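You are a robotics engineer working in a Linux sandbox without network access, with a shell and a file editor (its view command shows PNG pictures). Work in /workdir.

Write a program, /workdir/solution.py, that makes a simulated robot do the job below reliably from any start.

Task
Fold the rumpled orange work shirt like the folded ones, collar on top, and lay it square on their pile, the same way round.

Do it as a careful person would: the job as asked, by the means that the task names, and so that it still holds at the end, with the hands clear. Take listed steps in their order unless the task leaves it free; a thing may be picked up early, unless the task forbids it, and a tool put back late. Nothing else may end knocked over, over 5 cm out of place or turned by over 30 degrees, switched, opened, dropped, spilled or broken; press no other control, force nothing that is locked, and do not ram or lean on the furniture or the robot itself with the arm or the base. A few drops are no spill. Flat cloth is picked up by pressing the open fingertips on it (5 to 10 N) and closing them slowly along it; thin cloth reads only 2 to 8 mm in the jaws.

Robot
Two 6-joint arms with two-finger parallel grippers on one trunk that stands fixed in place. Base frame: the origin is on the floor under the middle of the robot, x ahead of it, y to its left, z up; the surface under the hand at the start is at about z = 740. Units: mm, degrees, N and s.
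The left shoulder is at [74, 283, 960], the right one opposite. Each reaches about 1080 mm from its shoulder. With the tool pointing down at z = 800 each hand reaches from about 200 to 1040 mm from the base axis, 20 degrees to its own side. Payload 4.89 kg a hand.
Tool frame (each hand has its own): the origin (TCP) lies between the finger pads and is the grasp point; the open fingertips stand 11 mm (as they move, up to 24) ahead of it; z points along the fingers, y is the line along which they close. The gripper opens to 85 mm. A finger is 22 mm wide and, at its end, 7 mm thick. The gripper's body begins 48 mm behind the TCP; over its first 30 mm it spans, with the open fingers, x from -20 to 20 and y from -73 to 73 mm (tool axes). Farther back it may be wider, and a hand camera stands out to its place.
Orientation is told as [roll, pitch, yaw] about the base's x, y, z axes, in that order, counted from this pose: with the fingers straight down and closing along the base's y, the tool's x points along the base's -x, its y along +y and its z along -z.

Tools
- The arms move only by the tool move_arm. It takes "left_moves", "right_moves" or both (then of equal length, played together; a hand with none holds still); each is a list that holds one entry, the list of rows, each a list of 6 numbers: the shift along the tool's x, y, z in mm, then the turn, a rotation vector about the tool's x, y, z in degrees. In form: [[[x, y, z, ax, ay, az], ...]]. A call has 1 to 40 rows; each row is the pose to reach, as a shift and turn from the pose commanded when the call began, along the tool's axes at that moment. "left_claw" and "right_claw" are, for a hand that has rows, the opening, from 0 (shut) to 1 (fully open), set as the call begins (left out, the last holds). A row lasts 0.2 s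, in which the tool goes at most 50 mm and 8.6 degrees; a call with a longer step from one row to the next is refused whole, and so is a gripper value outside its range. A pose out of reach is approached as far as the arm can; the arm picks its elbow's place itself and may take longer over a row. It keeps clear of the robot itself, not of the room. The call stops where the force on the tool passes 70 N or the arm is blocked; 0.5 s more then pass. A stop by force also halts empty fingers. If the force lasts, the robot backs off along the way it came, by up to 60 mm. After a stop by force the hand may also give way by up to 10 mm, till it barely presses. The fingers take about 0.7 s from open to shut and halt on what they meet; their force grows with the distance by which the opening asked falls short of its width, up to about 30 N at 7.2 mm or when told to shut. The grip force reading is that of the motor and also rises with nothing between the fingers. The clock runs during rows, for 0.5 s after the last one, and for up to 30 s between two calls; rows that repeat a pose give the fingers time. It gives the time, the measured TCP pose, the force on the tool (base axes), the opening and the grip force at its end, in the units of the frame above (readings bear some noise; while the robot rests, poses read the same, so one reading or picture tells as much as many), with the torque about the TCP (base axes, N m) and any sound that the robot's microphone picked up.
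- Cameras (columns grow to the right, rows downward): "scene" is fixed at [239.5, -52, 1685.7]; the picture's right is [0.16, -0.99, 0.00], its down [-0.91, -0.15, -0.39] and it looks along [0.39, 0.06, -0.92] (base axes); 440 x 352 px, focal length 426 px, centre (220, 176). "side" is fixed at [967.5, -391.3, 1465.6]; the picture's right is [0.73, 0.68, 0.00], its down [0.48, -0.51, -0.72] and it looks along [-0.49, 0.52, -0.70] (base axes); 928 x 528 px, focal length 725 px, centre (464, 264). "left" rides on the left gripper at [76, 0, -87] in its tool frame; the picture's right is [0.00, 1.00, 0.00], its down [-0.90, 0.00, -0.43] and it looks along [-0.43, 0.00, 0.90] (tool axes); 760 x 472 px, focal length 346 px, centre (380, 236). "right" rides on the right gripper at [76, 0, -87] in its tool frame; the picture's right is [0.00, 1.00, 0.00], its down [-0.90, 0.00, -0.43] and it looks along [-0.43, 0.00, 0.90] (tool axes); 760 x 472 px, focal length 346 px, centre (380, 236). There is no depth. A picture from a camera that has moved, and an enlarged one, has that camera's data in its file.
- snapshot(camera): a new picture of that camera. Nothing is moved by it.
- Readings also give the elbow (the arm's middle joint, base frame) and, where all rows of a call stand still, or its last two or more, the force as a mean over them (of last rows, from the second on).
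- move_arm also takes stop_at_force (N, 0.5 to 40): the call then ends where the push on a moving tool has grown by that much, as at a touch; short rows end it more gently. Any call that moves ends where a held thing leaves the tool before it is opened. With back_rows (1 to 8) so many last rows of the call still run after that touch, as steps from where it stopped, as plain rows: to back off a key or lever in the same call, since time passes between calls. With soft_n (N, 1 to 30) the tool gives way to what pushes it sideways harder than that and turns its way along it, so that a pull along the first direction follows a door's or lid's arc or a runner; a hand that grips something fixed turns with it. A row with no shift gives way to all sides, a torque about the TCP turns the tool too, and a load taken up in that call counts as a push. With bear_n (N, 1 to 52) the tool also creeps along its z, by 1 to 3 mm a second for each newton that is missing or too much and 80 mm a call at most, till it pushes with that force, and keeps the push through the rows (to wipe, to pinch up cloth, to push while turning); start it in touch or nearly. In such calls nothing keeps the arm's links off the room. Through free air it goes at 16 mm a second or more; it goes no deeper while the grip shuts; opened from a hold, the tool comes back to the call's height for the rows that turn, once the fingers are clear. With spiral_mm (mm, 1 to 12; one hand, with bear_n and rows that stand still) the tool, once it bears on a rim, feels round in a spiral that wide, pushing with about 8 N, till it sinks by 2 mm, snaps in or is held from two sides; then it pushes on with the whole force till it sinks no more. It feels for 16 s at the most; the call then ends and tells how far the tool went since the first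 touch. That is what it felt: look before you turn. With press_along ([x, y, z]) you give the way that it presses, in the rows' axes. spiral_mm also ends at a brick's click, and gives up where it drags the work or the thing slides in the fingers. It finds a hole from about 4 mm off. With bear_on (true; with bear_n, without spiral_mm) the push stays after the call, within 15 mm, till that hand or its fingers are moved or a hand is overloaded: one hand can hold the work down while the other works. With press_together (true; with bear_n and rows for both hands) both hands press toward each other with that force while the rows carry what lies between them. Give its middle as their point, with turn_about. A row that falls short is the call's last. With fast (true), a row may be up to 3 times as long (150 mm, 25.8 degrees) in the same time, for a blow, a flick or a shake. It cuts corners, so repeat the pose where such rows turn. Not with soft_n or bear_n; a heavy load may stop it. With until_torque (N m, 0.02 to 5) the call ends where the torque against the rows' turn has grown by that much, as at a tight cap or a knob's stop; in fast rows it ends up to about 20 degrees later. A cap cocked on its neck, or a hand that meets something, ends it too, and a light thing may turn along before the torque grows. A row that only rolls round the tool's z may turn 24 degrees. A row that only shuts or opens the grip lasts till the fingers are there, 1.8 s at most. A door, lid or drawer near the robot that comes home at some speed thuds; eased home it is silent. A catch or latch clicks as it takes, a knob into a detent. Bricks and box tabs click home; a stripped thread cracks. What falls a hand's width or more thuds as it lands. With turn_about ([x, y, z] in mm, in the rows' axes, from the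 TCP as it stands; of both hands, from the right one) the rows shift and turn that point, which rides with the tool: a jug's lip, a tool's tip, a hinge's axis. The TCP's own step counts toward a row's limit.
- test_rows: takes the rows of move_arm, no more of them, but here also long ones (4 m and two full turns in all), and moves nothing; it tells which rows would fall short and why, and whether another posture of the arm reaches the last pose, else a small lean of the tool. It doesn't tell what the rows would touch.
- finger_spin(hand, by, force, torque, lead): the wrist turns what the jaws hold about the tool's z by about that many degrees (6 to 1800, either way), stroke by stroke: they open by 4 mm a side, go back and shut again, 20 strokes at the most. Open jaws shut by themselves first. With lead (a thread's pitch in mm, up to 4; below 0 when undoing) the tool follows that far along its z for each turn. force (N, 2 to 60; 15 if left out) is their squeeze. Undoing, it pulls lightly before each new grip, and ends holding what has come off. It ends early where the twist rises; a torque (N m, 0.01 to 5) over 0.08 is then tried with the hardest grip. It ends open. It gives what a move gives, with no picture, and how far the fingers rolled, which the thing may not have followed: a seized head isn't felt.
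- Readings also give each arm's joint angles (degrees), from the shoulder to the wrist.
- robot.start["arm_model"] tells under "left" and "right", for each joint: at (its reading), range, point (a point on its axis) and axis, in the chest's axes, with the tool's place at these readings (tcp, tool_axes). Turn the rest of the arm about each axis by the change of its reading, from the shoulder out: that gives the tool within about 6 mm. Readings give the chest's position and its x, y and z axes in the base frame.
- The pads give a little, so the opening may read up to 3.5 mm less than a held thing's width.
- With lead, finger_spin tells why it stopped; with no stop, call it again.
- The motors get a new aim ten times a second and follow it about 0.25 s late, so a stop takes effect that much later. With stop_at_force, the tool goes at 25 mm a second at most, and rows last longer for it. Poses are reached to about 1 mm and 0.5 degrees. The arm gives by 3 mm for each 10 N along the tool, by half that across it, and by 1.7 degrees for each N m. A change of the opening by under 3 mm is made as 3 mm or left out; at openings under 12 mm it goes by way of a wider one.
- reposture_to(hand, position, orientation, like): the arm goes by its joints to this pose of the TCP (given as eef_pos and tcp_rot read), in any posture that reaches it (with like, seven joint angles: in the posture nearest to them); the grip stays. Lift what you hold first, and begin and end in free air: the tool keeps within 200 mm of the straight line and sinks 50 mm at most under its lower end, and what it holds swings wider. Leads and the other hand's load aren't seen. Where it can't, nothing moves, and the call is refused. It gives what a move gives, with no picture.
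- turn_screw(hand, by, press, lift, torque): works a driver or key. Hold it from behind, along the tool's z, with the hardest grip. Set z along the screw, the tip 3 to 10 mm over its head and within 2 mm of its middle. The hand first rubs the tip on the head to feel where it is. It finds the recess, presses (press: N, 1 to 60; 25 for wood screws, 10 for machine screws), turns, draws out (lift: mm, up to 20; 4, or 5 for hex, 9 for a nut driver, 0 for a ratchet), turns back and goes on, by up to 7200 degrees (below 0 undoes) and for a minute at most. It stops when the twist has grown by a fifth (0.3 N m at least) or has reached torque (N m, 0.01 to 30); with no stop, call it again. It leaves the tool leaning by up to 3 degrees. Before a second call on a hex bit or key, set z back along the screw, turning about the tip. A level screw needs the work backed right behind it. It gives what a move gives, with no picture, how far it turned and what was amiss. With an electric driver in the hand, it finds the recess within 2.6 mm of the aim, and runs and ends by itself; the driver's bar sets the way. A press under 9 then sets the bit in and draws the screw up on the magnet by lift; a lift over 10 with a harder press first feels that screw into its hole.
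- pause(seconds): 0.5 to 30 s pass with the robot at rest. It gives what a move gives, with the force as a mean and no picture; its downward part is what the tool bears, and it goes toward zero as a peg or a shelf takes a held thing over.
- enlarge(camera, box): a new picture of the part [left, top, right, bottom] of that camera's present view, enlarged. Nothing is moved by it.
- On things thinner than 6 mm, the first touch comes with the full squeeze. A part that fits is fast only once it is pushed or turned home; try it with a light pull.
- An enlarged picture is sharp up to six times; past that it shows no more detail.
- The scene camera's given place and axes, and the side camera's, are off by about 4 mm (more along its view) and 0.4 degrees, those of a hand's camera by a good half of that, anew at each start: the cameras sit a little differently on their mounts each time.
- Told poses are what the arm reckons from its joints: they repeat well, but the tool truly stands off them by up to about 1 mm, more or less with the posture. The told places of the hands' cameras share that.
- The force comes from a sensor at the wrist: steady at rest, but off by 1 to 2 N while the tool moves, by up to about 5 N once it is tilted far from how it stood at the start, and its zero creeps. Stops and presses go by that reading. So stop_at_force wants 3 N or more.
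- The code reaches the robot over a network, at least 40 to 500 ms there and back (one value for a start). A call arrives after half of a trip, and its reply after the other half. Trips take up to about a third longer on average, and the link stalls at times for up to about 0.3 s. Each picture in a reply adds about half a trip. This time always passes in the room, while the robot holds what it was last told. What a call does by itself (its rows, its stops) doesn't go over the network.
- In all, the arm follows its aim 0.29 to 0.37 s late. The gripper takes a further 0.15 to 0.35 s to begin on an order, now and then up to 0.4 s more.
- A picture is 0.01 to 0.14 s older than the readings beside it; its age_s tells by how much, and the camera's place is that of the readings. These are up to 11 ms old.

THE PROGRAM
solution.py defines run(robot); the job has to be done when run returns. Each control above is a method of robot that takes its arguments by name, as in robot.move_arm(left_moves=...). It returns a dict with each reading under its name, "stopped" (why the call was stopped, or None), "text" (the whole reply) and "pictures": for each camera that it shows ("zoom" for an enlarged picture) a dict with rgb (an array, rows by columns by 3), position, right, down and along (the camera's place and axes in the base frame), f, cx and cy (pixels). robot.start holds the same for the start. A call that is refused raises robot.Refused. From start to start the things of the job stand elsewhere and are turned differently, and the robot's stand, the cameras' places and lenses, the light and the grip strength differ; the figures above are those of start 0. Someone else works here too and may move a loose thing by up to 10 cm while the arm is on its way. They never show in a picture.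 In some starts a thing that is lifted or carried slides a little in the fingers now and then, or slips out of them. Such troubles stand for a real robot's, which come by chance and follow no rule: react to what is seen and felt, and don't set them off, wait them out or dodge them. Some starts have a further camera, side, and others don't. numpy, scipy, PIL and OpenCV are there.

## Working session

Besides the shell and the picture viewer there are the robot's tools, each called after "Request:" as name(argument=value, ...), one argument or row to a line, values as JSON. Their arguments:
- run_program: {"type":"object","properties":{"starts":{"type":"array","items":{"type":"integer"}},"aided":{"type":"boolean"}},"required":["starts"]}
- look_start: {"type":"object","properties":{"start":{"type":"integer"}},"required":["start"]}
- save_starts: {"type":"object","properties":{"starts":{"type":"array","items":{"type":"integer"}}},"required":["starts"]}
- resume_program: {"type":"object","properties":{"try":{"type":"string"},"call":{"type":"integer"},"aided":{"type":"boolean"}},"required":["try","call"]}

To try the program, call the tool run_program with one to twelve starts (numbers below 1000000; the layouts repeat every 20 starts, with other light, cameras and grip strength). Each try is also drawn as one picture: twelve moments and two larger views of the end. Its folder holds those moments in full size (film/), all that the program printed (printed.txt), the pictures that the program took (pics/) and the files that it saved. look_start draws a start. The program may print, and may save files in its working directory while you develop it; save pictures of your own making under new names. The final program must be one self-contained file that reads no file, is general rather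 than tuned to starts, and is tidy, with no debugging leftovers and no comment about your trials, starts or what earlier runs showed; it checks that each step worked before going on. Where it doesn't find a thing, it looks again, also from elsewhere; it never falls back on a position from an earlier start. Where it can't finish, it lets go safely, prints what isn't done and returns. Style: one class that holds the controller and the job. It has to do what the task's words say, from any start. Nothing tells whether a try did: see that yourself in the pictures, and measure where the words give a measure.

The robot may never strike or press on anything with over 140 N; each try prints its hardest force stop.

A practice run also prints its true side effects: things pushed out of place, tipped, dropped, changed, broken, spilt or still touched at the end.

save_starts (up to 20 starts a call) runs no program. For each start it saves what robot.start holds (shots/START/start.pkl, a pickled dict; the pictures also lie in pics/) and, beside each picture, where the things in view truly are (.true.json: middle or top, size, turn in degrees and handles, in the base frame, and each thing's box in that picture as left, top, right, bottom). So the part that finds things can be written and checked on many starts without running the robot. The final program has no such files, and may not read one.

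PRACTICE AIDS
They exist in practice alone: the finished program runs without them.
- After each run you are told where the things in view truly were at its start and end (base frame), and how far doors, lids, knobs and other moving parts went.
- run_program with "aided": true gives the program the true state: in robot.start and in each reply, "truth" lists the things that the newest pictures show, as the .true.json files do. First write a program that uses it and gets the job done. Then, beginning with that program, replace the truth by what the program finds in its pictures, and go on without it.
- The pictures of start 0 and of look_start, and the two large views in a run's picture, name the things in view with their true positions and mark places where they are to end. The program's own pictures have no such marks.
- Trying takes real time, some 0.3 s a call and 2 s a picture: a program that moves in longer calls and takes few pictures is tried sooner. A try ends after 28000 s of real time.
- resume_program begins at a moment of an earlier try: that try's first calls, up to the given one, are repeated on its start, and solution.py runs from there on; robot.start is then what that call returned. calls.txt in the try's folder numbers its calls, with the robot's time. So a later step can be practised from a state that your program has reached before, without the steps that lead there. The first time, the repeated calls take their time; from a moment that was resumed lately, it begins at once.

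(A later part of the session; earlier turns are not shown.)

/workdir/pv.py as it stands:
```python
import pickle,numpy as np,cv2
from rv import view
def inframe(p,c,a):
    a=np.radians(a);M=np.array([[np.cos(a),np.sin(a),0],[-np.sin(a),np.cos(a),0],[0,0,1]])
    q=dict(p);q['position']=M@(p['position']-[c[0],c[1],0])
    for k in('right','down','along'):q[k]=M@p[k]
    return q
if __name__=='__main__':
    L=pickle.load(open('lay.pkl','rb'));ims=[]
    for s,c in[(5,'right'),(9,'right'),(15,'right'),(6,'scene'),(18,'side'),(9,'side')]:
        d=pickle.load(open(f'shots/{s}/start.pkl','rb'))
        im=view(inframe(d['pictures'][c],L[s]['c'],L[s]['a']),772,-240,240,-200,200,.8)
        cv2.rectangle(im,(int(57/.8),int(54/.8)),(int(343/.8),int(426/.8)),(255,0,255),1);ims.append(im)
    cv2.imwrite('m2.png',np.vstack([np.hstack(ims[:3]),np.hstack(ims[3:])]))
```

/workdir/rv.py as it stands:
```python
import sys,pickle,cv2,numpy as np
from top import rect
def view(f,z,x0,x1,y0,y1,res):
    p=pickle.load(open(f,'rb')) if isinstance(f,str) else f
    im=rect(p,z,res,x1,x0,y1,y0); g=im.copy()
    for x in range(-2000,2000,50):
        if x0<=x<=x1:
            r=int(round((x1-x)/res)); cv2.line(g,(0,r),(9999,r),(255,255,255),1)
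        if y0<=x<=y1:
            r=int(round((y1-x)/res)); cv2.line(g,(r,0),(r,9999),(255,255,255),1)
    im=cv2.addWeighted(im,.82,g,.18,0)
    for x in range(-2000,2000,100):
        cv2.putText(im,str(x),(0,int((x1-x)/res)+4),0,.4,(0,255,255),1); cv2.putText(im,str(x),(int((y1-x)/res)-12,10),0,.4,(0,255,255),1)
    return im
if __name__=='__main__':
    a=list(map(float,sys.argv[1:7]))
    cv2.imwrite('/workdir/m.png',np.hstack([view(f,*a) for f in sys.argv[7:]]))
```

Request:
run_program(
  starts=[0,10,3,9,22,38,23,25,42,44,47,59],
  aided=true,
)

```text
start 0: the program ran to its end; ended at 113 s after 57 calls; force stops 0; side effects: none; picture: runs/015_start0/film.png
truly, at the start (base frame, mm): orange work shirt middle [629.0, 27.0, 759.0], its own corners (two of the hem, then the upper outer ends) [[885.0, 308.0, 742.0], [886.0, -183.0, 742.0], [582.0, -128.0, 741.0], [421.0, 181.0, 741.0]], the middle of its top edge [500.0, -132.0, 747.0], 52% lying open; folded work shirt middle [710.0, -471.0, 769.0], turned -97.0 degrees; folded work shirt middle [715.0, -471.0, 749.0], turned -99.0 degrees
truly, at the end (base frame, mm): orange work shirt middle [693.0, -474.0, 792.0], its own corners (two of the hem, then the upper outer ends) [[828.0, -389.0, 793.0], [774.0, -610.0, 783.0], [815.0, -540.0, 784.0], [791.0, -470.0, 792.0]], the middle of its top edge [866.0, -501.0, 781.0], 32% lying open
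   pile 0.88 [ 706. -470.] -6.5 edge 386.0
   dev -11
[pinch1] t=17.9 real=111 | [878,277,743] o=4.0 g=30 | [877,-154,743] o=3.2 g=30
   taut [0.3 2.7 4.6] 5
[laid1] t=33.2 real=473 | [896,513,752] o=3.2 g=30 | [457,516,760] o=3.2 g=30
   flat [709. 563.] -94.5 aside 20.0 misfit 1.8 len 625 w [457. 468. 453.]
   T top_z=772 own_corners=[[898,507,762],[517,499,749],[482,59,750],[999,57,747]] neck=[679,-72,742]
[pinch2] t=49.7 real=602 | [837,546,744] o=3.6 g=29 | [810,-39,743] o=3.6 g=30
   taut [0.3 1.1 1.1 2.1 3.1 4.6] 50
[laid2] t=67.3 real=831 | [786,531,755] o=3.6 g=29 | [783,-88,755] o=3.6 g=30
   T top_z=776 own_corners=[[725,526,742],[635,533,742],[758,20,741],[604,10,745]] neck=[675,-108,742]
   strip [670. 540.] -89.6 band 323 0.5 len 667 w [260. 266. 264. 260. 268.] mid [ 8. -0. -2.  1.  2.] collar [-2.   3.9]
   pile 0.9 [ 706. -468.] -7.0 edge 386.0
[weak] t=86.7 real=983 | [773,239,745] o=6.1 g=19 | [581,239,747] o=6.8 g=21
   eased 10.1
[weak] t=91.1 real=1051 | [773,239,746] o=6.1 g=17 | [581,239,747] o=6.8 g=21
   eased 8.4
[pinch3] t=98.8 real=1151 | [773,239,746] o=6.1 g=17 | [581,239,748] o=8.4 g=5
[over] t=104.2 real=1228 | [573,-348,1181] o=5.1 g=30 | [547,-553,1183] o=8.0 g=3
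   T top_z=1207 own_corners=[[578,-357,899],[537,-558,880],[571,-478,903],[549,-422,923]] neck=[574,-444,857]
  CLEAR (166, 'cam', 'tool') row 9/10 D 810 783 q5 74 low 71 own 240 q6 132.0 124.0
[laid3] t=107.3 real=1289 | [563,-343,807] o=4.8 g=30 | [533,-554,807] o=8.0 g=4
   T top_z=818 own_corners=[[828,-389,793],[774,-610,783],[815,-540,784],[791,-470,792]] neck=[866,-501,781]

start 10: the program ran to its end; ended at 139 s after 64 calls; force stops 0; side effects: none; picture: runs/015_start10/film.png
truly, at the start (base frame, mm): orange work shirt middle [636.0, -46.0, 759.0], its own corners (two of the hem, then the upper outer ends) [[938.0, 186.0, 742.0], [853.0, -297.0, 742.0], [564.0, -190.0, 741.0], [458.0, 142.0, 741.0]], the middle of its top edge [482.0, -180.0, 747.0], 52% lying open; folded work shirt middle [751.0, -522.0, 769.0], turned -85.0 degrees; folded work shirt middle [754.0, -513.0, 749.0], turned -88.0 degrees
truly, at the end (base frame, mm): orange work shirt middle [720.0, -522.0, 795.0], its own corners (two of the hem, then the upper outer ends) [[764.0, -367.0, 747.0], [859.0, -601.0, 788.0], [828.0, -532.0, 783.0], [809.0, -505.0, 786.0]], the middle of its top edge [868.0, -502.0, 784.0], 28% lying open
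   pile 0.88 [ 748. -522.] 4.5 edge 388.0
   dev -9
[weak] t=21.4 real=179 | [927,160,743] o=2.3 g=13 | [851,-269,743] o=4.0 g=11
   eased 5.3
[weak] t=25.3 real=258 | [926,160,743] o=2.0 g=38 | [852,-269,743] o=4.0 g=11
   eased 8.2
[pinch1] t=33.7 real=392 | [926,160,743] o=2.0 g=38 | [851,-268,744] o=4.0 g=11
   taut [1.  3.3 3.9] 7
[laid1] t=49.8 real=608 | [902,514,751] o=2.0 g=37 | [457,518,761] o=4.0 g=12
   flat [709. 550.] -93.7 aside 28.0 misfit 3.4 len 626 w [433. 455. 445.]
   T top_z=771 own_corners=[[889,532,755],[535,506,759],[370,49,727],[965,16,755]] neck=[694,-83,742]
[weak] t=67.8 real=758 | [837,531,743] o=5.3 g=9 | [827,-58,743] o=4.0 g=38
   eased 7.9
[pinch2] t=71.5 real=810 | [837,531,744] o=4.0 g=30 | [827,-58,743] o=4.0 g=38
   taut [-0.1  1.   0.8  1.6  1.7  2.8  4.1] 63
[laid2] t=91.5 real=1087 | [789,536,754] o=4.0 g=29 | [787,-96,755] o=4.0 g=38
   T top_z=769 own_corners=[[771,492,741],[658,484,742],[777,31,741],[608,11,746]] neck=[682,-101,742]
   strip [662. 534.] -88.5 band 336 -3.1 len 669 w [228. 264. 266. 252. 244.] mid [27.  2. -5. -0.  4.] collar [0.  8.5]
   pile 0.9 [ 747. -525.] 4.5 edge 388.0
[weak] t=112.1 real=1271 | [770,222,746] o=7.3 g=22 | [577,217,746] o=6.9 g=12
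   eased 11.6
[weak] t=116.3 real=1338 | [770,222,747] o=7.3 g=23 | [577,217,746] o=6.9 g=12
   eased 10.9
[pinch3] t=124.2 real=1448 | [770,222,747] o=7.3 g=23 | [576,217,747] o=6.3 g=17
[over] t=129.7 real=1522 | [471,-440,1182] o=6.3 g=20 | [490,-652,1180] o=5.3 g=38
   T top_z=1207 own_corners=[[466,-385,912],[508,-624,883],[483,-555,923],[512,-529,948]] neck=[512,-521,886]
  CLEAR (177, 'cam', 'tool') row 9/10 D 811 792 q5 76 low 71 own 285 q6 147.0 137.0
[laid3] t=133.2 real=1568 | [579,-433,808] o=6.3 g=20 | [593,-643,806] o=5.3 g=37
   T top_z=828 own_corners=[[764,-367,747],[859,-601,788],[828,-532,783],[809,-505,786]] neck=[868,-502,784]

start 3: the program ran to its end; ended at 128 s after 63 calls; force stops 0; side effects: none; picture: runs/015_start3/film.png
truly, at the start (base frame, mm): orange work shirt middle [665.0, 62.0, 759.0], its own corners (two of the hem, then the upper outer ends) [[965.0, 296.0, 742.0], [884.0, -188.0, 742.0], [593.0, -83.0, 741.0], [486.0, 249.0, 741.0]], the middle of its top edge [512.0, -74.0, 747.0], 52% lying open; folded work shirt middle [774.0, -449.0, 769.0], turned -98.0 degrees
truly, at the end (base frame, mm): orange work shirt middle [738.0, -446.0, 798.0], its own corners (two of the hem, then the upper outer ends) [[846.0, -373.0, 781.0], [815.0, -550.0, 786.0], [840.0, -485.0, 781.0], [828.0, -441.0, 780.0]], the middle of its top edge [895.0, -443.0, 781.0], 28% lying open
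   pile 0.87 [ 770. -453.] -8.0 edge 434.0
   dev -2
[weak] t=21.5 real=161 | [950,269,743] o=5.1 g=6 | [881,-161,743] o=3.5 g=14
   eased 8.4
[weak] t=24.9 real=217 | [950,269,744] o=4.1 g=28 | [881,-161,743] o=3.5 g=14
   eased 7.6
[pinch1] t=28.4 real=282 | [951,268,744] o=4.1 g=28 | [880,-161,743] o=3.2 g=32
   taut [0.5 3.  3.9] 4
[laid1] t=43.6 real=584 | [909,515,752] o=3.2 g=24 | [474,516,761] o=3.2 g=31
   flat [732. 567.] -96.3 aside 30.0 misfit 2.0 len 627 w [439. 459. 455.]
   T top_z=772 own_corners=[[896,498,751],[546,571,753],[470,58,741],[1007,64,746]] neck=[693,-74,742]
[weak] t=60.6 real=758 | [859,542,745] o=6.5 g=16 | [824,-46,743] o=4.1 g=14
   eased 10.5
[weak] t=63.8 real=812 | [859,542,746] o=5.7 g=40 | [824,-46,743] o=4.1 g=15
   eased 7.6
[pinch2] t=67.2 real=865 | [859,542,746] o=5.7 g=40 | [824,-46,743] o=3.5 g=31
   taut [0.6 1.3 1.6 2.9 4.3 6.7] 41
[laid2] t=85.0 real=1090 | [834,527,755] o=5.1 g=40 | [836,-86,754] o=3.5 g=31
   T top_z=771 own_corners=[[781,487,742],[659,528,742],[815,40,741],[653,20,746]] neck=[729,-102,742]
   strip [725. 548.] -90.0 band 314 3.0 len 672 w [264. 264. 262. 260. 262.] mid [ 4.  0. -3.  0.  5.] collar [0.  3.6]
   pile 0.89 [ 769. -451.] -8.5 edge 434.0
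[weak] t=106.0 real=1264 | [823,255,745] o=5.9 g=25 | [635,256,748] o=7.3 g=15
   eased 11.6
[pinch3] t=113.6 real=1387 | [823,255,745] o=5.9 g=25 | [634,256,748] o=6.5 g=20
[over] t=118.9 real=1459 | [539,-315,1182] o=5.9 g=25 | [510,-515,1183] o=5.9 g=20
   T top_z=1208 own_corners=[[547,-332,910],[490,-504,908],[509,-439,905],[528,-418,937]] neck=[515,-402,851]
  CLEAR (158, 'cam', 'tool') row 9/10 D 809 786 q5 73 low 71 own 262 q6 127.0 116.0
[laid3] t=122.1 real=1511 | [627,-326,809] o=5.7 g=25 | [592,-531,806] o=5.9 g=20
   T top_z=839 own_corners=[[846,-373,781],[815,-550,786],[840,-485,781],[828,-441,780]] neck=[895,-443,781]

start 9: the program ran to its end; ended at 135 s after 58 calls; force stops 0; side effects: none; picture: runs/015_start9/film.png
truly, at the start (base frame, mm): orange work shirt middle [469.0, 8.0, 759.0], its own corners (two of the hem, then the upper outer ends) [[781.0, 226.0, 742.0], [674.0, -253.0, 742.0], [389.0, -133.0, 741.0], [300.0, 204.0, 741.0]], the middle of its top edge [308.0, -119.0, 747.0], 52% lying open; folded work shirt middle [417.0, -513.0, 769.0], turned -92.0 degrees; folded work shirt middle [423.0, -512.0, 749.0], turned -94.0 degrees
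truly, at the end (base frame, mm): orange work shirt middle [393.0, -516.0, 793.0], its own corners (two of the hem, then the upper outer ends) [[535.0, -394.0, 799.0], [513.0, -661.0, 773.0], [500.0, -566.0, 786.0], [493.0, -513.0, 783.0]], the middle of its top edge [556.0, -524.0, 784.0], 30% lying open
   pile 0.9 [ 416. -514.] -1.0 edge 192.0
   dev -6
[weak] t=22.0 real=158 | [766,204,744] o=2.3 g=35 | [673,-223,743] o=6.4 g=4
   eased 9.9
[pinch1] t=30.1 real=295 | [766,204,744] o=2.3 g=35 | [673,-223,743] o=3.5 g=12
   taut [0.2 2.3 3.1] 11
[laid1] t=46.8 real=518 | [815,516,752] o=2.0 g=36 | [369,515,761] o=3.5 g=12
   flat [621. 546.] -92.7 aside 22.0 misfit 4.4 len 636 w [418. 443. 443.]
   T top_z=783 own_corners=[[803,517,753],[454,489,760],[394,15,743],[868,-2,752]] neck=[614,-92,742]
[weak] t=66.4 real=672 | [748,528,745] o=3.5 g=35 | [742,-69,743] o=4.9 g=10
   eased 5.2
[pinch2] t=74.5 real=788 | [748,528,745] o=3.5 g=35 | [741,-69,743] o=5.2 g=6
   taut [-0.3 -0.3  0.2  0.4  1.1  2.   3.8] 63
[laid2] t=97.5 real=1036 | [720,540,755] o=3.5 g=35 | [720,-99,754] o=4.3 g=5
   T top_z=770 own_corners=[[660,532,742],[568,525,742],[700,32,741],[541,5,749]] neck=[624,-98,742]
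   strip [597. 550.] -88.4 band 344 0.9 len 679 w [264. 268. 266. 240. 252.] mid [ 9.  1. -6.  0.  5.] collar [ 6.  10.6]
   pile 0.9 [ 414. -516.] -1.5 edge 192.0
[pinch3] t=117.8 real=1162 | [705,230,746] o=4.9 g=35 | [510,225,747] o=6.4 g=25
[over] t=123.9 real=1256 | [305,-408,1182] o=4.3 g=35 | [300,-619,1178] o=4.9 g=35
   T top_z=1209 own_corners=[[299,-397,881],[274,-645,867],[296,-537,917],[333,-498,934]] neck=[368,-500,879]
[laid3] t=128.0 real=1330 | [259,-406,808] o=4.3 g=35 | [251,-620,808] o=4.9 g=35
   T top_z=829 own_corners=[[535,-394,799],[513,-661,773],[500,-566,786],[493,-513,783]] neck=[556,-524,784]

start 22: the program ran to its end; ended at 126 s after 64 calls; force stops 0; side effects: none; picture: runs/015_start22/film.png
truly, at the start (base frame, mm): orange work shirt middle [598.0, 104.0, 759.0], its own corners (two of the hem, then the upper outer ends) [[903.0, 332.0, 742.0], [812.0, -150.0, 742.0], [524.0, -40.0, 741.0], [423.0, 294.0, 741.0]], the middle of its top edge [442.0, -29.0, 747.0], 52% lying open; folded work shirt middle [750.0, -348.0, 769.0], turned -104.0 degrees; folded work shirt middle [753.0, -340.0, 749.0], turned -107.0 degrees
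truly, at the end (base frame, mm): orange work shirt middle [735.0, -351.0, 793.0], its own corners (two of the hem, then the upper outer ends) [[863.0, -268.0, 786.0], [791.0, -480.0, 800.0], [845.0, -373.0, 783.0], [848.0, -389.0, 789.0]], the middle of its top edge [912.0, -399.0, 781.0], 30% lying open
   pile 0.87 [ 748. -348.] -13.5 edge 388.0
   dev 1
[weak] t=20.1 real=150 | [886,302,743] o=5.6 g=6 | [808,-121,743] o=4.1 g=10
   eased 9.2
[weak] t=23.9 real=209 | [887,302,744] o=4.1 g=32 | [808,-121,743] o=4.1 g=9
   eased 8.0
[pinch1] t=27.1 real=255 | [887,302,744] o=4.1 g=33 | [808,-121,744] o=3.6 g=23
   taut [0.5 3.3] 3
[laid1] t=41.3 real=473 | [895,518,753] o=3.2 g=33 | [463,519,762] o=3.6 g=24
   flat [708. 550.] -91.3 aside 8.0 misfit 2.0 len 612 w [444. 470. 460.]
   T top_z=776 own_corners=[[874,511,758],[537,551,763],[399,100,746],[1006,91,747]] neck=[701,-74,742]
[weak] t=58.0 real=637 | [837,534,746] o=7.1 g=8 | [831,-40,744] o=4.1 g=12
   eased 10.8
[weak] t=62.1 real=690 | [837,534,747] o=5.2 g=21 | [831,-40,744] o=4.1 g=12
   eased 8.0
[pinch2] t=65.4 real=732 | [837,534,747] o=5.2 g=21 | [831,-40,744] o=3.6 g=25
   taut [0.  1.1 0.9 2.1 3.9 4.9] 41
[laid2] t=83.3 real=964 | [786,519,755] o=4.3 g=33 | [787,-73,755] o=3.6 g=25
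   T top_z=770 own_corners=[[726,502,741],[603,515,742],[767,47,741],[597,20,745]] neck=[676,-97,742]
   strip [674. 536.] -89.7 band 291 1.2 len 653 w [260. 258. 246. 256. 260.] mid [10. -0. -1. -1.  4.] collar [-2.   3.6]
   pile 0.89 [ 747. -346.] -14.0 edge 388.0
[weak] t=104.2 real=1125 | [761,266,746] o=6.4 g=6 | [597,266,749] o=6.4 g=23
   eased 9.9
[weak] t=108.4 real=1181 | [761,266,747] o=4.8 g=33 | [597,266,749] o=6.0 g=23
   eased 10.4
[pinch3] t=111.9 real=1233 | [761,267,747] o=4.8 g=34 | [597,266,750] o=5.6 g=32
  CLEAR (49, 'fore', 'tool') row 6/23 D 794 793 q5 68 low 162 own 292 q6 115.0 100.0
[over] t=117.2 real=1326 | [661,-234,1181] o=4.3 g=33 | [618,-406,1182] o=5.6 g=33
   T top_z=1203 own_corners=[[675,-240,912],[615,-397,911],[645,-315,913],[673,-341,916]] neck=[674,-310,845]
[laid3] t=120.3 real=1388 | [615,-219,807] o=4.3 g=33 | [569,-397,807] o=5.6 g=33
   T top_z=827 own_corners=[[863,-268,786],[791,-480,800],[845,-373,783],[848,-389,789]] neck=[912,-399,781]

start 38: the program ran to its end; ended at 133 s after 65 calls; force stops 0; side effects: none; picture: runs/015_start38/film.png
truly, at the start (base frame, mm): orange work shirt middle [466.0, 215.0, 759.0], its own corners (two of the hem, then the upper outer ends) [[762.0, 454.0, 742.0], [689.0, -31.0, 742.0], [397.0, 69.0, 741.0], [284.0, 399.0, 741.0]], the middle of its top edge [315.0, 77.0, 747.0], 52% lying open; folded work shirt middle [565.0, -294.0, 769.0], turned -80.0 degrees; folded work shirt middle [567.0, -281.0, 749.0], turned -83.0 degrees
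truly, at the end (base frame, mm): orange work shirt middle [552.0, -295.0, 791.0], its own corners (two of the hem, then the upper outer ends) [[633.0, -178.0, 794.0], [682.0, -380.0, 786.0], [679.0, -271.0, 789.0], [658.0, -298.0, 799.0]], the middle of its top edge [742.0, -259.0, 781.0], 31% lying open
   pile 0.88 [ 556. -294.] 9.5 edge 184.0
   dev 8
[weak] t=19.8 real=109 | [749,426,744] o=4.1 g=20 | [680,1,743] o=3.5 g=20
   eased 8.4
[weak] t=23.3 real=182 | [749,425,745] o=4.3 g=15 | [680,1,743] o=3.5 g=20
   eased 4.1
[pinch1] t=31.3 real=302 | [749,425,745] o=4.3 g=15 | [680,1,743] o=5.1 g=2
   taut [-0.5  1.7  3.4] 6
[laid1] t=47.6 real=605 | [808,558,752] o=3.2 g=13 | [373,558,761] o=3.5 g=20
   flat [623. 586.] -91.9 aside 12.0 misfit 1.8 len 616 w [440. 462. 454.]
   T top_z=773 own_corners=[[787,551,761],[428,548,751],[279,67,746],[912,125,749]] neck=[612,-48,742]
[weak] t=63.3 real=745 | [751,572,746] o=7.3 g=11 | [744,-5,743] o=4.3 g=20
   eased 11.1
[weak] t=67.3 real=827 | [751,572,747] o=6.5 g=20 | [744,-5,743] o=4.3 g=20
   eased 8.9
[pinch2] t=70.9 real=916 | [751,572,747] o=6.5 g=20 | [744,-5,743] o=4.3 g=14
   taut [-0.3  0.7  1.3  2.   3.3  4.8] 43
[laid2] t=90.3 real=1159 | [717,564,756] o=6.5 g=20 | [719,-38,754] o=4.3 g=14
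   T top_z=765 own_corners=[[672,554,742],[573,581,741],[696,58,741],[533,50,745]] neck=[608,-75,742]
   strip [609. 586.] -89.8 band 314 -1.0 len 670 w [256. 256. 254. 256. 258.] mid [ 5. -2.  1. -1.  3.] collar [-2.   3.1]
   pile 0.9 [ 562. -286.] 9.5 edge 184.0
[weak] t=108.2 real=1260 | [694,293,746] o=7.3 g=16 | [537,293,749] o=7.3 g=14
   eased 11.1
[weak] t=112.5 real=1327 | [693,293,748] o=7.3 g=14 | [537,293,749] o=7.3 g=15
   eased 11.1
[pinch3] t=116.5 real=1381 | [693,293,748] o=7.3 g=13 | [536,293,751] o=6.8 g=12
  CLEAR (40, 'fore', 'tool') row 6/23 D 794 792 q5 68 low 162 own 289 q6 148.0 130.0
[over] t=122.1 real=1449 | [441,-220,1182] o=6.8 g=13 | [468,-389,1181] o=5.1 g=20
   T top_z=1203 own_corners=[[438,-199,908],[460,-394,887],[472,-306,891],[490,-322,922]] neck=[481,-295,830]
[laid3] t=125.7 real=1500 | [389,-227,808] o=6.8 g=12 | [418,-400,808] o=5.1 g=19
   T top_z=822 own_corners=[[633,-178,794],[682,-380,786],[679,-271,789],[658,-298,799]] neck=[742,-259,781]

start 23: the program ran to its end; ended at 121 s after 59 calls; force stops 0; side effects: none; picture: runs/015_start23/film.png
truly, at the start (base frame, mm): orange work shirt middle [665.0, 62.0, 759.0], its own corners (two of the hem, then the upper outer ends) [[965.0, 296.0, 742.0], [884.0, -188.0, 742.0], [593.0, -83.0, 741.0], [486.0, 249.0, 741.0]], the middle of its top edge [512.0, -74.0, 747.0], 52% lying open; folded work shirt middle [774.0, -449.0, 769.0], turned -98.0 degrees; folded work shirt middle [778.0, -448.0, 749.0], turned -101.0 degrees
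truly, at the end (base frame, mm): orange work shirt middle [732.0, -457.0, 801.0], its own corners (two of the hem, then the upper outer ends) [[815.0, -356.0, 783.0], [830.0, -559.0, 788.0], [825.0, -463.0, 780.0], [823.0, -481.0, 798.0]], the middle of its top edge [880.0, -456.0, 781.0], 25% lying open
   pile 0.89 [ 772. -449.] -8.0 edge 436.0
   dev -1
[weak] t=23.3 real=199 | [950,266,743] o=5.5 g=5 | [881,-158,743] o=3.1 g=34
   eased 9.6
[pinch1] t=27.0 real=278 | [950,266,743] o=4.0 g=34 | [881,-158,743] o=3.1 g=34
   taut [0.6 3.1 4.2] 4
[laid1] t=42.9 real=550 | [906,514,751] o=3.1 g=34 | [474,518,761] o=3.1 g=34
   flat [743. 552.] -93.9 aside 20.0 misfit 2.1 len 606 w [445. 467. 447.]
   T top_z=776 own_corners=[[931,492,763],[528,499,748],[486,61,743],[1016,112,741]] neck=[719,-63,742]
[weak] t=62.6 real=731 | [871,538,745] o=6.5 g=11 | [851,-29,742] o=4.0 g=34
   eased 10.3
[pinch2] t=66.7 real=794 | [871,538,745] o=5.2 g=34 | [851,-29,742] o=4.0 g=34
   taut [-0.2  0.8  0.9  1.9  3.3  5.7] 43
[laid2] t=85.2 real=1064 | [837,517,754] o=5.2 g=34 | [836,-76,754] o=4.0 g=34
   T top_z=771 own_corners=[[788,493,741],[676,491,742],[811,30,741],[661,23,745]] neck=[726,-97,742]
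   strip [732. 532.] -90.3 band 300 -1.3 len 650 w [260. 258. 254. 258. 262.] mid [ 4.  1. -2.  1.  1.] collar [-2.   4.4]
   pile 0.9 [ 770. -449.] -8.5 edge 436.0
[weak] t=102.3 real=1174 | [815,251,745] o=6.8 g=22 | [654,254,748] o=6.0 g=27
   eased 9.2
[pinch3] t=105.7 real=1234 | [815,251,746] o=6.5 g=27 | [654,254,748] o=6.0 g=27
  CLEAR (39, 'cam', 'tool') row 11/23 D 795 793 q5 68 low 162 own 292 q6 132.0 123.0
[over] t=111.0 real=1323 | [530,-325,1178] o=6.0 g=26 | [504,-497,1182] o=5.5 g=26
   T top_z=1205 own_corners=[[553,-326,909],[515,-511,905],[522,-410,921],[542,-439,952]] neck=[567,-406,859]
  CLEAR (141, 'cam', 'tool') row 9/10 D 809 777 q5 69 low 71 own 263 q6 128.0 118.0
[laid3] t=114.7 real=1410 | [625,-340,809] o=5.5 g=24 | [597,-517,807] o=5.5 g=26
   T top_z=843 own_corners=[[815,-356,783],[830,-559,788],[825,-463,780],[823,-481,798]] neck=[880,-456,781]

start 25: the program ran to its end; ended at 138 s after 64 calls; force stops 0; side effects: none; picture: runs/015_start25/film.png
truly, at the start (base frame, mm): orange work shirt middle [525.0, 53.0, 759.0], its own corners (two of the hem, then the upper outer ends) [[815.0, 299.0, 742.0], [754.0, -188.0, 742.0], [459.0, -95.0, 741.0], [338.0, 232.0, 741.0]], the middle of its top edge [377.0, -90.0, 747.0], 52% lying open; folded work shirt middle [491.0, -420.0, 769.0], turned -97.0 degrees; folded work shirt middle [496.0, -421.0, 749.0], turned -99.0 degrees
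truly, at the end (base frame, mm): orange work shirt middle [471.0, -426.0, 794.0], its own corners (two of the hem, then the upper outer ends) [[564.0, -308.0, 801.0], [563.0, -524.0, 786.0], [593.0, -446.0, 780.0], [569.0, -465.0, 792.0]], the middle of its top edge [661.0, -447.0, 781.0], 30% lying open
   pile 0.89 [ 488. -425.] -6.5 edge 240.0
   dev -5
[weak] t=18.8 real=175 | [798,269,742] o=6.1 g=4 | [747,-160,743] o=3.8 g=8
   eased 9.9
[weak] t=23.2 real=267 | [798,268,743] o=3.8 g=34 | [747,-160,743] o=3.8 g=7
   eased 8.0
[pinch1] t=31.3 real=392 | [798,268,743] o=3.8 g=34 | [748,-159,743] o=3.5 g=12
   taut [0.  2.6] 4
[laid1] t=45.9 real=705 | [806,515,751] o=3.2 g=34 | [375,517,760] o=3.5 g=34
   flat [649. 562.] -93.1 aside 12.0 misfit 2.6 len 622 w [451. 465. 459.]
   T top_z=772 own_corners=[[831,492,755],[452,515,745],[402,60,742],[929,85,745]] neck=[631,-60,742]
[weak] t=64.0 real=907 | [777,558,744] o=6.4 g=21 | [757,-25,743] o=6.4 g=4
   eased 9.9
[weak] t=67.6 real=969 | [777,558,744] o=6.4 g=22 | [757,-25,743] o=6.4 g=4
   eased 9.9
[pinch2] t=71.5 real=1045 | [777,558,744] o=6.4 g=22 | [757,-25,743] o=3.5 g=34
   taut [0.4 0.8 1.4 2.5 4.1 6.5] 42
[laid2] t=93.2 real=1403 | [721,525,755] o=6.4 g=22 | [721,-82,755] o=3.5 g=34
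   T top_z=772 own_corners=[[704,462,742],[568,540,745],[692,14,741],[534,19,745]] neck=[620,-110,742]
   strip [613. 536.] -90.3 band 306 -3.0 len 665 w [264. 256. 252. 256. 264.] mid [ 5. -1. -2. -1.  4.] collar [4.  3.5]
   pile 0.9 [ 486. -419.] -7.0 edge 240.0
[weak] t=114.3 real=1543 | [696,252,745] o=6.1 g=16 | [538,252,749] o=7.7 g=9
   eased 9.6
[weak] t=118.0 real=1587 | [696,252,746] o=5.8 g=20 | [538,252,749] o=7.0 g=8
   eased 10.9
[pinch3] t=122.7 real=1640 | [696,252,746] o=5.8 g=21 | [538,252,750] o=4.8 g=34
[over] t=128.2 real=1686 | [389,-321,1181] o=4.8 g=35 | [364,-491,1180] o=4.5 g=34
   T top_z=1210 own_corners=[[406,-303,925],[371,-462,886],[395,-404,898],[408,-437,934]] neck=[404,-400,839]
[laid3] t=131.7 real=1722 | [339,-313,809] o=4.8 g=34 | [316,-487,807] o=4.5 g=33
   T top_z=825 own_corners=[[564,-308,801],[563,-524,786],[593,-446,780],[569,-465,792]] neck=[661,-447,781]

start 42: the program ran to its end; ended at 129 s after 61 calls; force stops 0; side effects: none; picture: runs/015_start42/film.png
truly, at the start (base frame, mm): orange work shirt middle [598.0, 104.0, 759.0], its own corners (two of the hem, then the upper outer ends) [[903.0, 332.0, 742.0], [812.0, -150.0, 742.0], [524.0, -39.0, 741.0], [423.0, 294.0, 741.0]], the middle of its top edge [442.0, -29.0, 747.0], 52% lying open; folded work shirt middle [750.0, -347.0, 769.0], turned -104.0 degrees; folded work shirt middle [753.0, -340.0, 749.0], turned -107.0 degrees
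truly, at the end (base frame, mm): orange work shirt middle [731.0, -353.0, 794.0], its own corners (two of the hem, then the upper outer ends) [[854.0, -339.0, 781.0], [814.0, -449.0, 785.0], [848.0, -372.0, 781.0], [809.0, -419.0, 794.0]], the middle of its top edge [911.0, -412.0, 781.0], 29% lying open
   pile 0.87 [ 746. -347.] -14.0 edge 386.0
   dev 1
[weak] t=21.8 real=174 | [888,305,743] o=5.8 g=5 | [809,-119,744] o=5.0 g=9
   eased 9.4
[weak] t=25.1 real=242 | [889,305,743] o=4.3 g=23 | [809,-119,744] o=5.0 g=8
   eased 5.0
[pinch1] t=33.4 real=362 | [889,305,743] o=4.3 g=22 | [809,-118,745] o=5.0 g=6
   taut [-0.2  1.2  2.5] 14
[laid1] t=49.7 real=723 | [900,522,752] o=2.9 g=36 | [457,523,762] o=2.9 g=37
   flat [730. 560.] -92.4 aside 18.0 misfit 1.7 len 626 w [456. 464. 454.]
   T top_z=777 own_corners=[[903,563,777],[521,533,758],[432,62,741],[1035,82,746]] neck=[716,-76,744]
[weak] t=66.8 real=895 | [858,544,744] o=4.7 g=36 | [850,-44,745] o=5.0 g=7
   eased 7.9
[pinch2] t=70.5 real=937 | [858,544,744] o=4.7 g=37 | [849,-44,745] o=3.6 g=37
   taut [0.  0.9 0.8 2.1 2.7 4.7] 48
[laid2] t=89.3 real=1164 | [787,532,755] o=4.7 g=37 | [786,-84,755] o=3.6 g=37
   T top_z=768 own_corners=[[736,535,744],[641,533,742],[759,35,741],[602,24,745]] neck=[670,-101,742]
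   strip [682. 551.] -90.8 band 315 -1.1 len 670 w [248. 256. 260. 258. 260.] mid [ 6. -0. -0. -1.  4.] collar [-4.   3.7]
   pile 0.89 [ 745. -345.] -14.5 edge 386.0
  CLEAR (41, 'cam', 'tool') row 10/11 D 725 722 q5 69 low 162 own 292 q6 95.0 84.0
  CLEAR (41, 'cam', 'tool') row 1/2 D 600 701 q5 69 low 162 own 292 q6 2.0 45.0
  CLEAR (41, 'cam', 'tool') row 0/3 D 594 700 q5 69 low 162 own 292 q6 2.0 45.0
[weak] t=110.5 real=1342 | [746,257,745] o=7.2 g=14 | [618,260,751] o=4.7 g=37
   eased 9.4
[pinch3] t=114.5 real=1425 | [746,257,745] o=6.1 g=27 | [618,260,751] o=4.7 g=37
  CLEAR (31, 'cam', 'tool') row 11/23 D 794 793 q5 62 low 162 own 292 q6 117.0 101.0
[over] t=119.9 real=1505 | [655,-247,1186] o=5.8 g=26 | [621,-388,1179] o=4.3 g=37
   T top_z=1209 own_corners=[[624,-260,902],[617,-353,895],[629,-302,907],[658,-351,942]] neck=[682,-299,846]
[laid3] t=123.1 real=1561 | [611,-234,808] o=5.8 g=24 | [572,-378,807] o=4.3 g=37
   T top_z=818 own_corners=[[854,-339,781],[814,-449,785],[848,-372,781],[809,-419,794]] neck=[911,-412,781]

start 44: the program ran to its end; ended at 135 s after 63 calls; force stops 0; side effects: none; picture: runs/015_start44/film.png
truly, at the start (base frame, mm): orange work shirt middle [682.0, 51.0, 759.0], its own corners (two of the hem, then the upper outer ends) [[970.0, 299.0, 742.0], [912.0, -188.0, 742.0], [617.0, -97.0, 741.0], [494.0, 229.0, 741.0]], the middle of its top edge [535.0, -92.0, 747.0], 52% lying open; folded work shirt middle [737.0, -434.0, 769.0], turned -83.0 degrees; folded work shirt middle [740.0, -422.0, 749.0], turned -85.0 degrees
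truly, at the end (base frame, mm): orange work shirt middle [716.0, -445.0, 794.0], its own corners (two of the hem, then the upper outer ends) [[806.0, -380.0, 793.0], [823.0, -514.0, 792.0], [834.0, -443.0, 786.0], [818.0, -476.0, 797.0]], the middle of its top edge [904.0, -431.0, 781.0], 29% lying open
   pile 0.89 [ 735. -437.] 6.5 edge 436.0
   dev -4
[weak] t=22.5 real=211 | [959,268,743] o=3.9 g=37 | [908,-159,743] o=4.7 g=6
   eased 7.5
[pinch1] t=25.9 real=317 | [959,268,743] o=3.9 g=37 | [908,-159,744] o=3.6 g=28
   taut [0.4 2.5 4.3] 7
[laid1] t=41.5 real=702 | [911,516,753] o=2.9 g=37 | [474,517,761] o=3.1 g=28
   flat [735. 551.] -93.9 aside 28.0 misfit 2.0 len 620 w [441. 459. 459.]
   T top_z=773 own_corners=[[909,495,758],[539,562,764],[442,35,742],[1014,44,745]] neck=[719,-89,742]
[weak] t=58.5 real=873 | [863,530,745] o=6.5 g=10 | [850,-52,743] o=4.4 g=11
   eased 9.9
[weak] t=62.6 real=937 | [863,531,745] o=4.7 g=37 | [850,-52,743] o=4.4 g=11
   eased 8.8
[pinch2] t=66.0 real=982 | [863,531,745] o=4.7 g=36 | [849,-51,744] o=3.6 g=23
   taut [1.8 1.6 2.3 2.7 4.5 6.2] 49
[laid2] t=84.3 real=1196 | [832,526,755] o=4.7 g=36 | [837,-87,755] o=3.6 g=23
   T top_z=775 own_corners=[[786,539,742],[669,538,742],[819,30,741],[662,8,745]] neck=[730,-109,742]
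   strip [726. 541.] -89.7 band 311 0.1 len 668 w [254. 256. 260. 256. 262.] mid [ 5. -1.  1. -0.  4.] collar [-4.   3.6]
   pile 0.9 [ 731. -434.] 6.5 edge 436.0
  CLEAR (36, 'cam', 'tool') row 11/12 D 753 726 q5 71 low 162 own 292 q6 94.0 77.0
  CLEAR (36, 'cam', 'tool') row 1/2 D 647 723 q5 71 low 162 own 292 q6 3.0 41.0
  CLEAR (36, 'cam', 'tool') row 1/3 D 643 722 q5 71 low 162 own 292 q6 3.0 41.0
[weak] t=104.4 real=1357 | [793,252,745] o=6.5 g=20 | [671,251,749] o=6.8 g=20
   eased 10.9
[weak] t=112.7 real=1482 | [792,252,746] o=6.5 g=17 | [671,251,749] o=6.8 g=20
   eased 8.3
[pinch3] t=120.4 real=1557 | [792,252,746] o=6.5 g=18 | [672,252,750] o=8.3 g=7
  CLEAR (20, 'cam', 'tool') row 11/23 D 794 791 q5 63 low 162 own 292 q6 145.0 133.0
[over] t=125.8 real=1604 | [614,-381,1179] o=6.0 g=17 | [637,-513,1185] o=7.5 g=4
   T top_z=1206 own_corners=[[589,-415,901],[628,-518,896],[625,-434,913],[647,-482,940]] neck=[662,-431,845]
  CLEAR (108, 'fing', 'fing') row 9/10 D 809 791 q5 63 low 71 own 274 q6 146.0 136.0
[laid3] t=129.7 real=1641 | [564,-382,807] o=5.2 g=37 | [578,-527,808] o=5.2 g=36
   T top_z=822 own_corners=[[806,-380,793],[823,-514,792],[834,-443,786],[818,-476,797]] neck=[904,-431,781]

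start 47: the program ran to its end; ended at 117 s after 58 calls; force stops 0; side effects: none; picture: runs/015_start47/film.png
truly, at the start (base frame, mm): orange work shirt middle [607.0, -21.0, 759.0], its own corners (two of the hem, then the upper outer ends) [[895.0, 227.0, 742.0], [837.0, -260.0, 742.0], [542.0, -169.0, 741.0], [419.0, 157.0, 741.0]], the middle of its top edge [460.0, -164.0, 747.0], 52% lying open; folded work shirt middle [702.0, -536.0, 769.0], turned -78.0 degrees; folded work shirt middle [704.0, -526.0, 749.0], turned -81.0 degrees
truly, at the end (base frame, mm): orange work shirt middle [680.0, -549.0, 794.0], its own corners (two of the hem, then the upper outer ends) [[771.0, -465.0, 789.0], [818.0, -591.0, 785.0], [790.0, -541.0, 784.0], [774.0, -519.0, 802.0]], the middle of its top edge [850.0, -506.0, 781.0], 28% lying open
   pile 0.87 [ 697. -535.] 11.5 edge 384.0
   dev -11
[pinch1] t=18.1 real=139 | [883,198,743] o=4.0 g=40 | [831,-229,743] o=3.6 g=40
   taut [1.5 2.5 4.5] 13
[laid1] t=33.5 real=536 | [895,512,751] o=3.2 g=40 | [453,519,762] o=3.6 g=39
   flat [739. 573.] -96.5 aside 42.0 misfit 2.1 len 634 w [340. 449. 449.]
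   T top_z=769 own_corners=[[917,503,756],[529,502,758],[479,52,741],[970,124,741]] neck=[702,-69,742]
[weak] t=50.9 real=702 | [869,563,744] o=4.0 g=40 | [841,-34,742] o=5.2 g=9
   eased 8.5
[pinch2] t=54.2 real=748 | [869,563,744] o=4.0 g=40 | [841,-34,743] o=4.4 g=30
   taut [0.5 0.8 1.  1.6 2.1 4.  6.6] 54
[laid2] t=73.7 real=1015 | [786,539,755] o=3.6 g=40 | [784,-99,755] o=4.4 g=30
   T top_z=777 own_corners=[[787,489,742],[619,524,742],[758,12,741],[616,-1,745]] neck=[668,-119,742]
   strip [678. 538.] -90.4 band 325 -0.7 len 675 w [272. 264. 266. 264. 268.] mid [ 6.  0. -2.  0.  5.] collar [-6.  4.]
   pile 0.89 [ 699. -535.] 11.5 edge 384.0
  CLEAR (46, 'cam', 'tool') row 12/13 D 728 728 q5 70 low 162 own 291 q6 96.0 70.0
  CLEAR (46, 'cam', 'tool') row 1/2 D 608 678 q5 70 low 162 own 292 q6 4.0 44.0
  CLEAR (46, 'cam', 'tool') row 0/3 D 601 677 q5 70 low 162 own 292 q6 4.0 44.0
[weak] t=96.0 real=1189 | [748,232,745] o=6.0 g=28 | [614,235,749] o=6.4 g=16
   eased 10.4
[pinch3] t=100.4 real=1268 | [748,232,745] o=6.0 g=28 | [614,235,750] o=5.6 g=30
  CLEAR (33, 'cam', 'tool') row 11/23 D 794 793 q5 64 low 162 own 292 q6 164.0 159.0
[over] t=105.7 real=1366 | [417,-514,1182] o=6.0 g=27 | [449,-659,1185] o=5.2 g=28
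   T top_z=1210 own_corners=[[407,-508,897],[428,-645,889],[431,-595,925],[458,-591,949]] neck=[455,-573,856]
  CLEAR (120, 'fing', 'fing') row 9/10 D 811 791 q5 71 low 71 own 287 q6 158.0 150.0
[laid3] t=108.9 real=1435 | [527,-496,809] o=5.6 g=26 | [556,-647,805] o=5.2 g=28
   T top_z=823 own_corners=[[771,-465,789],[818,-591,785],[790,-541,784],[774,-519,802]] neck=[850,-506,781]

start 59: the program ran to its end; ended at 142 s after 65 calls; force stops 0; side effects: none; picture: runs/015_start59/film.png
truly, at the start (base frame, mm): orange work shirt middle [671.0, -4.0, 759.0], its own corners (two of the hem, then the upper outer ends) [[960.0, 243.0, 742.0], [901.0, -244.0, 742.0], [606.0, -152.0, 741.0], [483.0, 175.0, 741.0]], the middle of its top edge [524.0, -146.0, 747.0], 52% lying open; folded work shirt middle [693.0, -502.0, 769.0], turned -101.0 degrees; folded work shirt middle [697.0, -498.0, 749.0], turned -103.0 degrees
truly, at the end (base frame, mm): orange work shirt middle [663.0, -504.0, 800.0], its own corners (two of the hem, then the upper outer ends) [[759.0, -440.0, 781.0], [756.0, -595.0, 784.0], [760.0, -516.0, 787.0], [767.0, -529.0, 801.0]], the middle of its top edge [817.0, -538.0, 781.0], 25% lying open
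   pile 0.88 [ 692. -503.] -10.5 edge 438.0
   dev -7
[weak] t=21.9 real=175 | [945,212,743] o=5.9 g=3 | [898,-217,743] o=4.3 g=9
   eased 10.1
[weak] t=25.9 real=249 | [945,212,743] o=4.0 g=28 | [898,-217,743] o=4.3 g=9
   eased 8.8
[pinch1] t=29.2 real=303 | [945,212,743] o=4.0 g=28 | [898,-216,744] o=4.0 g=17
   taut [0.5 2.5 3.7] 9
[laid1] t=44.8 real=655 | [911,513,751] o=3.2 g=28 | [471,514,760] o=3.6 g=18
   flat [757. 566.] -96.7 aside 50.0 misfit 1.8 len 621 w [435. 459. 447.]
   T top_z=775 own_corners=[[912,510,753],[562,568,762],[493,58,741],[1028,79,746]] neck=[729,-61,744]
[weak] t=63.9 real=847 | [883,552,745] o=5.6 g=20 | [865,-32,743] o=4.9 g=4
   eased 7.9
[weak] t=72.1 real=967 | [883,552,747] o=7.9 g=4 | [865,-32,743] o=4.9 g=4
   eased 7.6
[pinch2] t=75.4 real=1014 | [883,552,747] o=7.9 g=4 | [864,-32,743] o=3.2 g=22
   taut [1.2 1.8 2.1 2.9 3.7 5.4] 51
[laid2] t=96.4 real=1260 | [840,528,755] o=4.9 g=28 | [836,-88,754] o=2.9 g=21
   T top_z=773 own_corners=[[820,464,742],[690,538,742],[823,24,741],[678,8,745]] neck=[734,-105,742]
   strip [730. 542.] -89.1 band 319 0.1 len 668 w [258. 264. 260. 260. 272.] mid [ 8. -0. -3. -1.  5.] collar [-6.   4.1]
   pile 0.9 [ 692. -503.] -11.0 edge 438.0
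  CLEAR (37, 'cam', 'tool') row 12/13 D 755 730 q5 71 low 162 own 292 q6 95.0 72.0
  CLEAR (37, 'cam', 'tool') row 1/2 D 656 720 q5 71 low 162 own 292 q6 4.0 40.0
  CLEAR (36, 'cam', 'tool') row 0/3 D 651 719 q5 71 low 162 own 292 q6 4.0 40.0
[weak] t=114.9 real=1389 | [801,244,745] o=6.5 g=16 | [678,244,750] o=4.9 g=18
   eased 10.4
[weak] t=122.6 real=1518 | [801,244,746] o=6.5 g=15 | [678,244,750] o=4.9 g=17
   eased 7.6
[pinch3] t=125.9 real=1565 | [801,244,746] o=6.5 g=15 | [678,244,750] o=4.3 g=25
  CLEAR (21, 'cam', 'tool') row 11/23 D 794 793 q5 62 low 162 own 280 q6 136.0 135.0
[over] t=131.5 real=1625 | [446,-387,1177] o=5.9 g=14 | [427,-522,1183] o=4.3 g=24
   T top_z=1202 own_corners=[[457,-392,888],[432,-530,880],[449,-466,913],[478,-490,945]] neck=[497,-463,854]
  CLEAR (108, 'fing', 'fing') row 9/10 D 811 724 q5 65 low 71 own 235 q6 132.0 127.0
[laid3] t=135.0 real=1669 | [550,-403,809] o=5.2 g=28 | [521,-544,808] o=4.3 g=24
   T top_z=834 own_corners=[[759,-440,781],[756,-595,784],[760,-516,787],[767,-529,801]] neck=[817,-538,781]
```

```bash
cd /workdir && python3 all.py - flat,strip,end 2 320
```

```text
(no output)
```

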